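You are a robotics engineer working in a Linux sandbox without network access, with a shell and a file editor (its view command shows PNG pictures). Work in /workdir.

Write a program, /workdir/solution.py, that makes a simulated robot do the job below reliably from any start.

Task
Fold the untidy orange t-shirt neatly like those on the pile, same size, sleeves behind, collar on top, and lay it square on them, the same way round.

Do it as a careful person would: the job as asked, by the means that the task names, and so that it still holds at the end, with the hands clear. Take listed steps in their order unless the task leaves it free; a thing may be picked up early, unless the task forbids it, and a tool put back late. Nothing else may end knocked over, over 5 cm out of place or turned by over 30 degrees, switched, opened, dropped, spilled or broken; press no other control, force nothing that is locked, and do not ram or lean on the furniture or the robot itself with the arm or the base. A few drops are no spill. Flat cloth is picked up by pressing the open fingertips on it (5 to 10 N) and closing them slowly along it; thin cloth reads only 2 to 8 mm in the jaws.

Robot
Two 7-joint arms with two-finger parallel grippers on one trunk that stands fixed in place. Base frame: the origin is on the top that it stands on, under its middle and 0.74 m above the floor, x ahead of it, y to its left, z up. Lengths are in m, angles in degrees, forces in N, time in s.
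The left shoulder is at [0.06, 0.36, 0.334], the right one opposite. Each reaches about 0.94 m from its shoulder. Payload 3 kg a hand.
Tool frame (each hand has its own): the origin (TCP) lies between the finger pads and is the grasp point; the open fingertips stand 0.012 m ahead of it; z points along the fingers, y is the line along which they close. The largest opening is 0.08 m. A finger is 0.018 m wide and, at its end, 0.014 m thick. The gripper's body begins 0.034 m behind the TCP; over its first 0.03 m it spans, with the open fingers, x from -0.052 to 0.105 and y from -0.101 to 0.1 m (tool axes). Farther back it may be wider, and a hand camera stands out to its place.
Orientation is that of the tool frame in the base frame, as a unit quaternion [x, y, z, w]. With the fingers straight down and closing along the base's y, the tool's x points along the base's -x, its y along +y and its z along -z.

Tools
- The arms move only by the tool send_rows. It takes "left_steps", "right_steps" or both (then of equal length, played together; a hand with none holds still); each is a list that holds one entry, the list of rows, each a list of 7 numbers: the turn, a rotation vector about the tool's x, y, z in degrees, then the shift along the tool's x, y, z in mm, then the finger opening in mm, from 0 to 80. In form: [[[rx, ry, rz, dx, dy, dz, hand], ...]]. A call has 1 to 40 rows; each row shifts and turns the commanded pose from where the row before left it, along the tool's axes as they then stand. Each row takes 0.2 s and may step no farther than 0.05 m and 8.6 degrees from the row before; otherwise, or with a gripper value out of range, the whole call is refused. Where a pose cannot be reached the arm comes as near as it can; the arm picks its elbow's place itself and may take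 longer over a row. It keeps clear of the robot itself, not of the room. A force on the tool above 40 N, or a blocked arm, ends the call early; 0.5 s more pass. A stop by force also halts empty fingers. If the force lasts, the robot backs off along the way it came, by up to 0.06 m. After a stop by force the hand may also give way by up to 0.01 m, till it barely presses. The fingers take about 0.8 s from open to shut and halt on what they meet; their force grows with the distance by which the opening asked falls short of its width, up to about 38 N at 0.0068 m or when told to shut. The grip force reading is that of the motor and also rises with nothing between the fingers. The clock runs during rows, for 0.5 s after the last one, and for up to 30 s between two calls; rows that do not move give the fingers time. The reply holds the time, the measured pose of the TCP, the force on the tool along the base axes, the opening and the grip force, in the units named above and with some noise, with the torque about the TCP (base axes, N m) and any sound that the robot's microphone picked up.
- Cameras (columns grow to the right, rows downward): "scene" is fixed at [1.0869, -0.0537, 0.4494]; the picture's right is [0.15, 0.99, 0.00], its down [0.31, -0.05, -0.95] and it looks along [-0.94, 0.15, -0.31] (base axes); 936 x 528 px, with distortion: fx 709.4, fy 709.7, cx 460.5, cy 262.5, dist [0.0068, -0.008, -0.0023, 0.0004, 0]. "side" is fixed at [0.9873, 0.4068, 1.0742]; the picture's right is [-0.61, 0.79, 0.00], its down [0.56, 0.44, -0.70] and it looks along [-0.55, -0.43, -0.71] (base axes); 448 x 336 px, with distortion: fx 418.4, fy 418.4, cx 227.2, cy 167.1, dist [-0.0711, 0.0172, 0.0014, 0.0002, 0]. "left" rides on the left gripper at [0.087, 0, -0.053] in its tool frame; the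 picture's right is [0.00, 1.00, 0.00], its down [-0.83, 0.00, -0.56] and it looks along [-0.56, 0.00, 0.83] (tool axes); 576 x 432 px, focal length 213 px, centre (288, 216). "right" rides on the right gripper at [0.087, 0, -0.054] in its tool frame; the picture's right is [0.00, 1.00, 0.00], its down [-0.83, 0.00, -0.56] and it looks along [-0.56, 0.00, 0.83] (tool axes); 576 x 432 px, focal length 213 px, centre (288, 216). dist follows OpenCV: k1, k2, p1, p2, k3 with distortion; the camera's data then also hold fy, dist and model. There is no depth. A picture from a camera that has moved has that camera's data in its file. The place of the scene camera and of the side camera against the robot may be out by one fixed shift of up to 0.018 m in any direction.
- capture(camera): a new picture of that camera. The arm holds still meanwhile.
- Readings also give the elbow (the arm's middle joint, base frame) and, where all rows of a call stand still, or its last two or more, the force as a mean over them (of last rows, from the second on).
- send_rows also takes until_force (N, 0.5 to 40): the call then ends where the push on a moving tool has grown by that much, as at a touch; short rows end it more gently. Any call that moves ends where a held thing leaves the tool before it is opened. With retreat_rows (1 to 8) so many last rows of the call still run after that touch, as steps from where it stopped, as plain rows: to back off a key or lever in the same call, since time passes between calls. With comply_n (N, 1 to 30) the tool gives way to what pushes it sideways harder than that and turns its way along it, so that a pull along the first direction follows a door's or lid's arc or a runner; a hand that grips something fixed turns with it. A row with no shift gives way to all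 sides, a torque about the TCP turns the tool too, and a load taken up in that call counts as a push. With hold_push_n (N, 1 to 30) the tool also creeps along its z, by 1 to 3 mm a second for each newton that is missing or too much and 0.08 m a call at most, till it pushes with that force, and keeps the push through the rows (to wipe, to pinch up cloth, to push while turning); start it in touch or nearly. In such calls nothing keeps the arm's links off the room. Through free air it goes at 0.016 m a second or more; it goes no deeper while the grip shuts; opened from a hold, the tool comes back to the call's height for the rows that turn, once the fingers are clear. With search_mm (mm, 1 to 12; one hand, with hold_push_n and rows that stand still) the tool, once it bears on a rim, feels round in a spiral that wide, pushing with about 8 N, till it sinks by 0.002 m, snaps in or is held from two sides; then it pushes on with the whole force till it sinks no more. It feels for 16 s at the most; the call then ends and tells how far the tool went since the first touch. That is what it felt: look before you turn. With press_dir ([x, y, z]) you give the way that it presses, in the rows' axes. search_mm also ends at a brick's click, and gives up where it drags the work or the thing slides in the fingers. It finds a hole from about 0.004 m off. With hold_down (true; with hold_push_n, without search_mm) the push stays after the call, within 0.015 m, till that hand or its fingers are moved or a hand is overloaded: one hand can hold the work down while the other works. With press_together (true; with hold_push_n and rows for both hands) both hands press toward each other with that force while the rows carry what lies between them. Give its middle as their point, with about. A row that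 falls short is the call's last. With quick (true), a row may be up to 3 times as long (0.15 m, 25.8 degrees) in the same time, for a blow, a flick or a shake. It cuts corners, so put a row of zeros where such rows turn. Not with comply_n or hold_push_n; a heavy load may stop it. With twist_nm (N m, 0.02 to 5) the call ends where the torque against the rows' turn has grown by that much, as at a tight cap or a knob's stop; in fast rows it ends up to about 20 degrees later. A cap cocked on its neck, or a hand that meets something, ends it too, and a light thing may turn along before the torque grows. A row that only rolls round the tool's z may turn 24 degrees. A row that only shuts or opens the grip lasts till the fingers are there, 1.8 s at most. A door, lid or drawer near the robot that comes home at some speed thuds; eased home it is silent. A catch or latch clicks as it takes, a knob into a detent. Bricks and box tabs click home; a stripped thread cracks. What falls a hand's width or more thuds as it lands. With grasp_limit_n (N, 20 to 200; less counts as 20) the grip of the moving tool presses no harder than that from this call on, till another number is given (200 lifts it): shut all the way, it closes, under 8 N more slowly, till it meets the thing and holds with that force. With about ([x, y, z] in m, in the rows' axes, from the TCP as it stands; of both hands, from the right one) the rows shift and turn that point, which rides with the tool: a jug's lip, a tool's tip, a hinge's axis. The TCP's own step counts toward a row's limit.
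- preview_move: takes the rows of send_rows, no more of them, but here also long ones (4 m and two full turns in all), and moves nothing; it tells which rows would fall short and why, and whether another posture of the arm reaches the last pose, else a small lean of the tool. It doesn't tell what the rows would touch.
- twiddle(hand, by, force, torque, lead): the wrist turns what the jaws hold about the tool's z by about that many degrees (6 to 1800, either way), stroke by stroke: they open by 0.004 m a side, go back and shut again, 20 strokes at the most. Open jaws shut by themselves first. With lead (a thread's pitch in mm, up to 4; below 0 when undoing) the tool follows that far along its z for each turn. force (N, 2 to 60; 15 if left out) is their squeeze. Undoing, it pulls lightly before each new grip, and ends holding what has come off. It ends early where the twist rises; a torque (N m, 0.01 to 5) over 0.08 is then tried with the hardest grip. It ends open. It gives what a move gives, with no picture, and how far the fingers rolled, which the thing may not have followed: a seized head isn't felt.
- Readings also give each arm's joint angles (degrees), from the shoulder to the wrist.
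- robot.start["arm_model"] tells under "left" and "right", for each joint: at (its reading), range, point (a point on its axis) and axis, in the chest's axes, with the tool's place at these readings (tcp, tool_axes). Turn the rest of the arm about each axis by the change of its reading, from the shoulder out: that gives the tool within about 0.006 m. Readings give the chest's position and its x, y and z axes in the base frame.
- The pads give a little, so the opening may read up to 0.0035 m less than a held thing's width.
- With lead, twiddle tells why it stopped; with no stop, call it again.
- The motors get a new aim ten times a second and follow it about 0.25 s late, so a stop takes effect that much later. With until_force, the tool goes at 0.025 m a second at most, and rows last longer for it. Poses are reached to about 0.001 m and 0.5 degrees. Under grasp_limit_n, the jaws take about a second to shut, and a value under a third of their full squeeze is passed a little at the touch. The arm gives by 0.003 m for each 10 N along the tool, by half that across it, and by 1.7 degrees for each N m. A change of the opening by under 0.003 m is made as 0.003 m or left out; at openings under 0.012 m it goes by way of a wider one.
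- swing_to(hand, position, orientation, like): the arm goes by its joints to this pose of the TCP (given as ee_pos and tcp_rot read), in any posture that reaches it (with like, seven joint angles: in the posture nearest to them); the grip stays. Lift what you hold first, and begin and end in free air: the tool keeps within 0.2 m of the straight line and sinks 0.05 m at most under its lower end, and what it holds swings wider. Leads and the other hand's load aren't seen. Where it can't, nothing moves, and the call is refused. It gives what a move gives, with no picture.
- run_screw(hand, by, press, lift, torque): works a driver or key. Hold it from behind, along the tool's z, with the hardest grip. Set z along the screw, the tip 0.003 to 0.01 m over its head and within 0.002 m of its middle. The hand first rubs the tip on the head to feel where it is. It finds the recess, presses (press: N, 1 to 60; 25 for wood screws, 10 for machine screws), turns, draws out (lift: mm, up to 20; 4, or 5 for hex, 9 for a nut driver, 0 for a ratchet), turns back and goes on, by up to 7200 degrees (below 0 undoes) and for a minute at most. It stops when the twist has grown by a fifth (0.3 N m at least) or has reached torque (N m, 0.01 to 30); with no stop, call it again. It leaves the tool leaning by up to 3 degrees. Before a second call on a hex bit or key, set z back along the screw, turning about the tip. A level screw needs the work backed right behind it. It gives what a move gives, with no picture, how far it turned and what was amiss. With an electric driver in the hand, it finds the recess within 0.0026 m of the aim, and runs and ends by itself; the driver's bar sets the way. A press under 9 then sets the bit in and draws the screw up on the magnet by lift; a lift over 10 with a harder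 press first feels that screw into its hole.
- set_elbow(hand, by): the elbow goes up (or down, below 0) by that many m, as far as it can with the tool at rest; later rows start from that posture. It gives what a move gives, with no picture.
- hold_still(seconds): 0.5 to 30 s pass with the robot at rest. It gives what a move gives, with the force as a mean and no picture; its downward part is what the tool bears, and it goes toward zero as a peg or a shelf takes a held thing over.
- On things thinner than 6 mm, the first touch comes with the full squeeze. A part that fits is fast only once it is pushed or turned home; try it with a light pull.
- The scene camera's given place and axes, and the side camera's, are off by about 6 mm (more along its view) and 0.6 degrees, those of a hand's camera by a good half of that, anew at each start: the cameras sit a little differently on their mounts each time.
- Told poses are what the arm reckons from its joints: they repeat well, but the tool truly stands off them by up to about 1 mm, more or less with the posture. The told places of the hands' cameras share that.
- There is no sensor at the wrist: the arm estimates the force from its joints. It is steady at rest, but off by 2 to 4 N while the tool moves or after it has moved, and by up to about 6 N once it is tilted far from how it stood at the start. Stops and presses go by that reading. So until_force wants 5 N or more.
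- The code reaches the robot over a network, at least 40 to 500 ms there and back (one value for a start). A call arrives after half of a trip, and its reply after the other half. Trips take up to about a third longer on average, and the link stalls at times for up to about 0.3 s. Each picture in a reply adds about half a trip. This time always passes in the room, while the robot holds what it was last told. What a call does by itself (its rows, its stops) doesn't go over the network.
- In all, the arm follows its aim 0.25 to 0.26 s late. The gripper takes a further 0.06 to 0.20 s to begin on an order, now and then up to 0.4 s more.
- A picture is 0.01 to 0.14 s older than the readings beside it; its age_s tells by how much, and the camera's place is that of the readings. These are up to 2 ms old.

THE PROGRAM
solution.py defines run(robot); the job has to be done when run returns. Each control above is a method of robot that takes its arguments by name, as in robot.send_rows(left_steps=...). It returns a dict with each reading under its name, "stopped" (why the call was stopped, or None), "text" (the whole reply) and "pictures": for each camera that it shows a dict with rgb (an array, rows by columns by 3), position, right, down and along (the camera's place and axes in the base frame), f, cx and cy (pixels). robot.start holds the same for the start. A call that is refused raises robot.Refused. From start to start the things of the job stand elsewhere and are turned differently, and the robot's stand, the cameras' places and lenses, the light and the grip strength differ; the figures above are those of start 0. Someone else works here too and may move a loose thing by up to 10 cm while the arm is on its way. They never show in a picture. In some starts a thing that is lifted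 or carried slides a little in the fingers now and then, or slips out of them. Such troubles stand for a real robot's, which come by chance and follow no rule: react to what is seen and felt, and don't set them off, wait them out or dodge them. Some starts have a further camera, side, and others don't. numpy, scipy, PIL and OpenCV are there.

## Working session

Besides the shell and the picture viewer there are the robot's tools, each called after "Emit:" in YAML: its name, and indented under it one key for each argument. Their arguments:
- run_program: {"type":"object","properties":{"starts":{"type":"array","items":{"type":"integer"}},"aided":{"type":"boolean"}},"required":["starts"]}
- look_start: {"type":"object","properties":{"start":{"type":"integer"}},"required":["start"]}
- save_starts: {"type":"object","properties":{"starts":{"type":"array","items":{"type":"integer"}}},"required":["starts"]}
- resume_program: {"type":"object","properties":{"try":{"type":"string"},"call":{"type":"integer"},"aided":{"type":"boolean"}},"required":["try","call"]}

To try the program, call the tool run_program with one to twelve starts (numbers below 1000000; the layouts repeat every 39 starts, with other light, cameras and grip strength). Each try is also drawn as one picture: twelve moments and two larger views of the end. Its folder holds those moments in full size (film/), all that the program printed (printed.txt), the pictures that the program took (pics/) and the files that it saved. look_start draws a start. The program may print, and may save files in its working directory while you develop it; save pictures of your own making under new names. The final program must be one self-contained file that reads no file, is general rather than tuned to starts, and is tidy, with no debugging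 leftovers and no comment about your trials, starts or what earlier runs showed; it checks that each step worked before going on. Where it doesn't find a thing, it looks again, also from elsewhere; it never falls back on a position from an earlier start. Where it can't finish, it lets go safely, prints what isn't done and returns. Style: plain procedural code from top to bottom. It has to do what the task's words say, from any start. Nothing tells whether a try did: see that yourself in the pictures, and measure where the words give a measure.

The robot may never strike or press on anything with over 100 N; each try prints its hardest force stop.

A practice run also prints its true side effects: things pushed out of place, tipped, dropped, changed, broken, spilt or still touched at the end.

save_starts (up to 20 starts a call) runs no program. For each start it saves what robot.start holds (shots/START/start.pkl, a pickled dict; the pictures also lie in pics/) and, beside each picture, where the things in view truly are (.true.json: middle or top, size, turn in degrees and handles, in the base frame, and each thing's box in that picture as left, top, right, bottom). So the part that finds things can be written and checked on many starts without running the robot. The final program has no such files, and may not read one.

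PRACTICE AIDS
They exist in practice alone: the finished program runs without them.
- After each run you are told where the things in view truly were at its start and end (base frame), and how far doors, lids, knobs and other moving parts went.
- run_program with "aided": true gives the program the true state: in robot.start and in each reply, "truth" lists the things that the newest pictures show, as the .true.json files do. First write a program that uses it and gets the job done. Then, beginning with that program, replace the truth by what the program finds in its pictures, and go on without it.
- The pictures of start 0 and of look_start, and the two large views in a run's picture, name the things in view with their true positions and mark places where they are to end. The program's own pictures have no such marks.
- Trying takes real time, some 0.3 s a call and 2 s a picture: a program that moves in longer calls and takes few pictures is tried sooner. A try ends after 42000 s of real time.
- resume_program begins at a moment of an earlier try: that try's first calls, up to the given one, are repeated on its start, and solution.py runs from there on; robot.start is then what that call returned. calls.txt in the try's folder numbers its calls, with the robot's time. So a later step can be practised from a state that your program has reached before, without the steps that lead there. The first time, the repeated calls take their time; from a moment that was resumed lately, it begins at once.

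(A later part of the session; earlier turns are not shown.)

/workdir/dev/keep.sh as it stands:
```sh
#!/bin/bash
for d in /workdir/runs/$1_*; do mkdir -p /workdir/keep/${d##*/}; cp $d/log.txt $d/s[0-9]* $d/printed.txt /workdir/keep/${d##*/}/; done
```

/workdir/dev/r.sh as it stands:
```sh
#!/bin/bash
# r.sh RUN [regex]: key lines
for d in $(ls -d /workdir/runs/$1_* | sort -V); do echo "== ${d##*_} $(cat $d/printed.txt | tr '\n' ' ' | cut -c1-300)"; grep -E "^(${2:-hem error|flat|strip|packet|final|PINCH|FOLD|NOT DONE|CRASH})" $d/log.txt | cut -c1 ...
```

```bash
cd /workdir; dev/r.sh 023 'hem error|flat|packet|final|PINCH|FOLD|NOT DONE|CRASH' 120; python3 dev/a1.py 023; python3 dev/s.py 023 - 'done_left' 4 380 0.1 0.55 0.15 0.7 0.08
```

```text
== start3 The shirt lies folded on the pile. 
hem error u,n [[0.2, -0.2], [0.6, 0.8]]
flat [0.1196, -0.0093] 3.25 w 0.3071 l 0.438 False [0.3636, 0.2006] [0.3547, 0.1895]
flat [0.1222, -0.0098] 6.25 w 0.3125 l 0.4258 False [0.3343, 0.234] [0.3242, 0.252]
flat [0.122, -0.0096] 5.75 w 0.3125 l 0.4257 False [0.3373, 0.2344] [0.3262, 0.2542]
packet [0.3314, 0.0144] 4.0 w 0.1798 l 0.2129 out 0.002 [[-91, 90], [-90, 90], [-89, 89], [-88, 88]]
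PINCH FAILED
packet [0.348, 0.0138] 4.5 w 0.1783 l 0.2102 out 0.0016 [[-87, 87], [-90, 90], [-89, 89], [-89, 89]]
PINCH FAILED
packet [0.364, 0.014] 4.5 w 0.1773 l 0.2109 out 0.0018 [[-86, 86], [-89, 89], [-89, 89], [-88, 89]]
final 0.0763 s 0.0042 0.0182 t -0.0123 0.0034 mark [0.1069, -0.0123]
== start9 Not done: the shirt does not lie open and face down 
hem error u,n [[0.6, 0.6], [0.4, 1.6]]
flat [0.1242, -0.0049] 2.5 w 0.3138 l 0.4389 False [0.3632, 0.2051] [0.3565, 0.1916]
flat [0.1362, 0.0413] 16.75 w 0.2962 l 0.42 False [0.285, 0.2459] [0.3518, 0.1945]
flat [0.1363, 0.0534] 21.0 w 0.2879 l 0.4487 True [0.2985, 0.2232] [0.2603, 0.4363]
NOT DONE Traceback (most recent call last):
== start10 The shirt lies folded on the pile. 
hem error u,n [[3.0, -2.6], [3.2, 2.3]]
flat [0.1286, -0.0054] 1.75 w 0.3144 l 0.4346 False [0.3623, 0.2068] [0.3424, 0.221]
flat [0.1308, -0.0022] 7.0 w 0.3159 l 0.427 False [0.3302, 0.2419] [0.3282, 0.242]
packet [0.3409, 0.0217] 6.0 w 0.1766 l 0.22 out 0.0014 [[-87, 89], [-89, 88], [-89, 88], [-88, 86]]
final 0.0784 s 0.0049 0.0198 t -0.0055 0.0107 mark [0.0922, -0.0115]
== start16 The shirt lies folded on the pile. 
hem error u,n [[-1.4, 4.4], [-2.1, 0.4]]
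flat [0.108, -0.0078] 2.25 w 0.3072 l 0.4004 False [0.3591, 0.2074] [0.3649, 0.1957]
flat [0.111, -0.0043] 1.5 w 0.3145 l 0.3913 False [0.3428, 0.2417] [0.3594, 0.202]
flat [0.1085, 0.0441] 11.75 w 0.3147 l 0.4164 False [0.337, 0.2387] [0.3582, 0.2022]
packet [0.3058, 0.1027] 6.0 w 0.1961 l 0.2117 out 0.0063 [[-102, 99], [-100, 100], [-94, 98], [-88, 101]]
PINCH FAILED
packet [0.3263, 0.0961] 10.25 w 0.193 l 0.1942 out 0.0041 [[-98, 99], [-97, 100], [-96, 97], [-98, 93]]
final 0.0759 s 0.0039 0.009 t -0.0115 0.0205 mark [0.1131, 0.0083]
== start18 The shirt lies folded on the pile. 
hem error u,n [[1.3, -0.6], [1.4, -0.8]]
flat [0.1166, -0.0031] -7.0 w 0.3174 l 0.4391 False [0.3549, 0.1961] [0.3282, 0.251]
flat [0.1159, -0.0025] -7.25 w 0.3185 l 0.4379 False [0.3206, 0.253] [0.3258, 0.2527]
packet [0.3256, -0.0295] -7.5 w 0.1747 l 0.2151 out 0.007 [[-91, 93], [-88, 88], [-87, 87], [-87, 86]]
final 0.0748 s 0.0038 0.023 t -0.0162 0.0304 mark [0.0991, -0.0015]
== start21 Not done: the cloth is out of reach 
hem error u,n [[0.3, 1.8], [0.3, -0.4]]
flat [0.1012, -0.0073] 3.5 w 0.2953 l 0.4063 False [0.3393, 0.2318] [0.3795, 0.1474]
flat [0.1025, 0.0508] 19.25 w 0.2969 l 0.4222 False [0.2919, 0.2394] [0.2793, 0.1643]
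flat [0.0981, 0.0899] 29.75 w 0.2955 l 0.4643 False [0.2605, 0.2213] [0.2723, 0.3778]
NOT DONE Traceback (most recent call last):
== start22 The shirt lies folded on the pile. 
hem error u,n [[-1.1, -0.2], [-1.4, -1.2]]
flat [0.119, -0.0045] 0.0 w 0.313 l 0.438 False [0.36, 0.2035] [0.356, 0.2015]
flat [0.1207, -0.0038] -0.5 w 0.3143 l 0.4326 False [0.3363, 0.2353] [0.3546, 0.1939]
flat [0.118, 0.0] 0.0 w 0.316 l 0.43 False [0.331, 0.236] [0.361, 0.187]
packet [0.33, 0.0005] 0.0 w 0.183 l 0.208 out 0.003 [[-93, 94], [-91, 92], [-89, 90], [-86, 87]]
final 0.0762 s 0.0046 0.0239 t -0.0041 0.0117 mark [0.0967, -0.0047]
== start23 Not done: a pose is out of reach 
hem error u,n [[1.5, -0.4], [1.7, -0.8]]
flat [0.1204, -0.0058] 3.75 w 0.3163 l 0.4338 False [0.3629, 0.2053] [0.345, 0.2097]
flat [0.1202, -0.0048] 3.0 w 0.3167 l 0.4307 False [0.3364, 0.2462] [0.3479, 0.2029]
flat [0.1192, 0.021] 8.5 w 0.3186 l 0.4276 False [0.3365, 0.2434] [0.3432, 0.2136]
packet [0.33, 0.0584] 9.75 w 0.175 l 0.2155 out 0.0023 [[-87, 86], [-87, 88], [-89, 88], [-89, 87]]
PINCH FAILED
NOT DONE "pile"] = measure_pile(over_pile(top, middle + [0.03, 0]), top)
== start28 The shirt lies folded on the pile. 
hem error u,n [[-0.5, 0.7], [-0.5, -1.4]]
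flat [0.1195, -0.0059] 0.75 w 0.3172 l 0.4384 False [0.3628, 0.2079] [0.3483, 0.2123]
flat [0.1211, -0.0061] 1.0 w 0.3171 l 0.4314 False [0.3417, 0.2409] [0.3438, 0.2211]
flat [0.12, 0.0046] 8.0 w 0.3166 l 0.4294 False [0.3421, 0.2385] [0.3415, 0.224]
PINCH FAILED
packet [0.3378, 0.0399] 3.75 w 0.1848 l 0.2142 out 0.021 [[-95, 97], [-93, 93], [-89, 91], [-86, 107]]
final 0.0761 s 0.0049 0.0165 t -0.0323 0.0313 mark [0.0934, -0.0059]
== start30 The shirt lies folded on the pile. 
hem error u,n [[1.9, -2.1], [1.7, -0.7]]
flat [0.12, -0.0075] 2.75 w 0.3143 l 0.4333 False [0.3534, 0.2067] [0.3239, 0.2412]
flat [0.1201, -0.0074] 2.5 w 0.3147 l 0.4313 False [0.3252, 0.251] [0.3237, 0.2425]
packet [0.3365, 0.0087] 4.5 w 0.1793 l 0.217 out 0.0033 [[-91, 92], [-90, 90], [-89, 87], [-90, 84]]
final 0.0764 s 0.0049 0.02 t -0.0005 0.0034 mark [0.0848, 0.0115]
== start33 Not done: the shirt does not lie open and face down 
hem error u,n [[-0.1, 1.7], [-0.0, 2.1]]
flat [0.1256, -0.0044] 2.25 w 0.3121 l 0.4374 False [0.3637, 0.2041] [0.3513, 0.1927]
flat [0.1218, 0.047] 13.5 w 0.3145 l 0.4264 False [0.3298, 0.2335] [0.3492, 0.2072]
flat [0.1091, 0.0586] 20.75 w 0.3171 l 0.4828 True [0.3222, 0.2414] [0.2776, 0.4396]
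NOT DONE Traceback (most recent call last):
== start37 The shirt lies folded on the pile. 
hem error u,n [[1.4, 0.5], [0.9, 0.6]]
flat [0.1206, -0.0043] 0.75 w 0.3146 l 0.4359 False [0.3025, 0.2237] [0.356, 0.1986]
flat [0.12, -0.0025] 0.0 w 0.315 l 0.433 False [0.339, 0.2435] [0.359, 0.1955]
flat [0.122, -0.0015] 0.75 w 0.3157 l 0.4318 False [0.3388, 0.244] [0.3635, 0.1877]
packet [0.3406, 0.0087] 1.5 w 0.1821 l 0.2127 out 0.0033 [[-91, 93], [-91, 89], [-91, 94], [-90, 85]]
final 0.076 s 0.0044 0.0219 t -0.0178 0.0329 mark [0.0907, 0.0014]
 /023_start3 flat [-165, -172] [155, 147] ax -2.5 | shift -9 -4 R [-90, -94, -101, -104, -104] seam [155, 149] | w [179, 177, 179, 173, 170] hem off 1.5 neck 22 corn -25 19 tips [321, -35] [350, 7]
 023_start10 flat [-162, -169] [160, 150] ax -2.2 | shift -10 -6 R [-80, -89, -95, -95, -97] seam [159, 151] | w [173, 175, 172, 163, 157] hem off 6.0 neck 25 corn -29 18 tips [330, -14] [324, 57]
 023_start16 flat [-165, -169] [156, 147] ax -1.8 | shift -13 -6 R [-82, -88, -96, -96, -24] seam [157, 148] | w [191, 190, 190, 185, 179] hem off -35.5 neck 11 corn -25 99 tips [361, 65] [331, 18]
 023_start18 flat [-162, -163] [159, 162] ax 0.3 | shift -3 -9 R [-90, -91, -90, -87, -84] seam [159, 161] | w [170, 178, 180, 179, 174] hem off -3.0 neck -5 corn -20 22 tips [330, -36] [329, 45]
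 023_start22 flat [-164, -163] [158, 149] ax -1.0 | shift -9 0 R [-84, -93, -95, -95, -95] seam [158, 151] | w [177, 177, 180, 175, 172] hem off 1.5 neck 13 corn -24 24 tips [361, 71] [333, 40]
 023_start23 flat [-163, -167] [161, 153] ax -1.8 | shift -12 -4 R [-88, -89, -88, -91, -94] seam [162, 154] | w [180, 177, 175, 173, 174] hem off 4.5 neck 3 corn -27 18 tips [364, 38] [333, 51]
 023_start28 flat [-168, -171] [155, 145] ax -1.8 | shift -6 -2 R [-96, -101, -104, -101, -104] seam [154, 144] | w [179, 189, 184, 170, 169] hem off -19.0 neck 21 corn -31 66 tips [349, 9] [338, 49]
 023_start30 flat [-165, -165] [149, 155] ax 0.5 | shift -4 -7 R [-91, -88, -85, -78, -71] seam [149, 154] | w [178, 178, 178, 174, 171] hem off -7.0 neck -11 corn -20 36 tips [327, -12] [314, 70]
 023_start37 flat [-165, -165] [154, 149] ax -0.6 | shift -7 -3 R [-86, -91, -93, -93, -92] seam [154, 150] | w [175, 179, 184, 186, 172] hem off -0.5 neck 0 corn -22 26 tips [361, 86] [339, 55]
8
```

View /workdir/v/a.png

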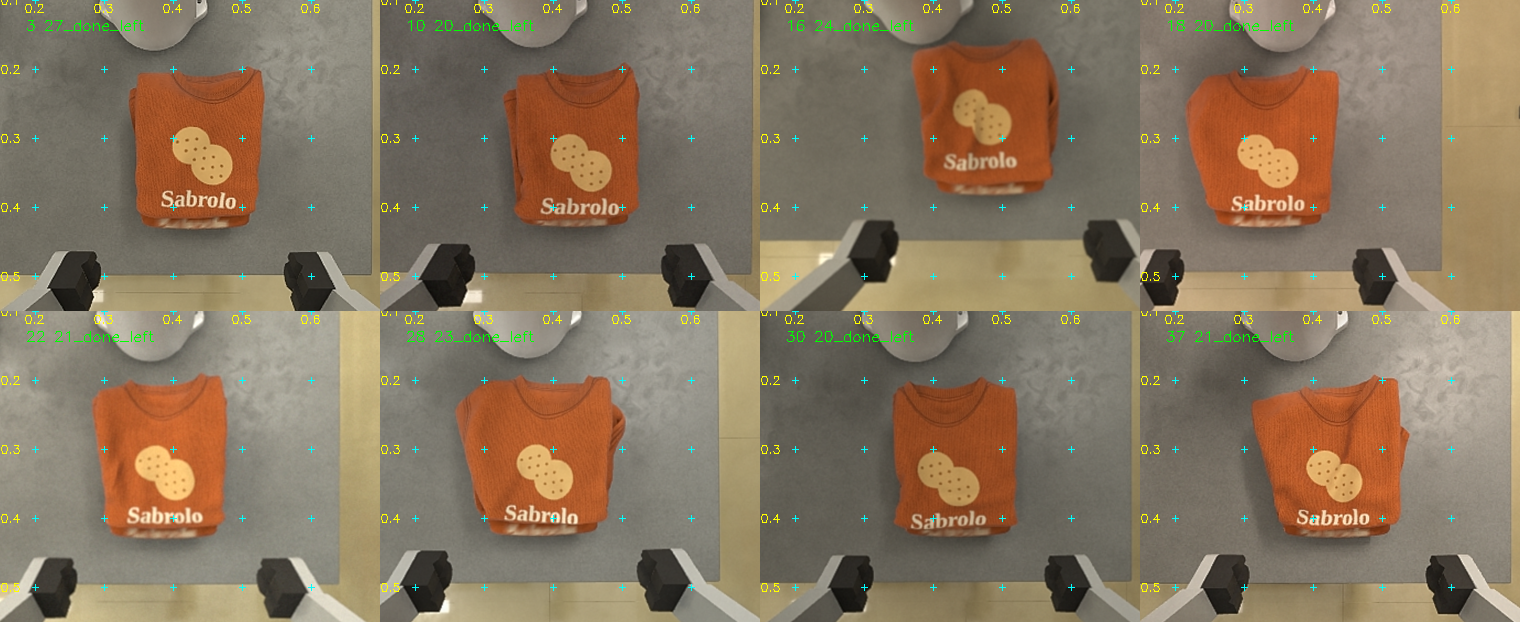

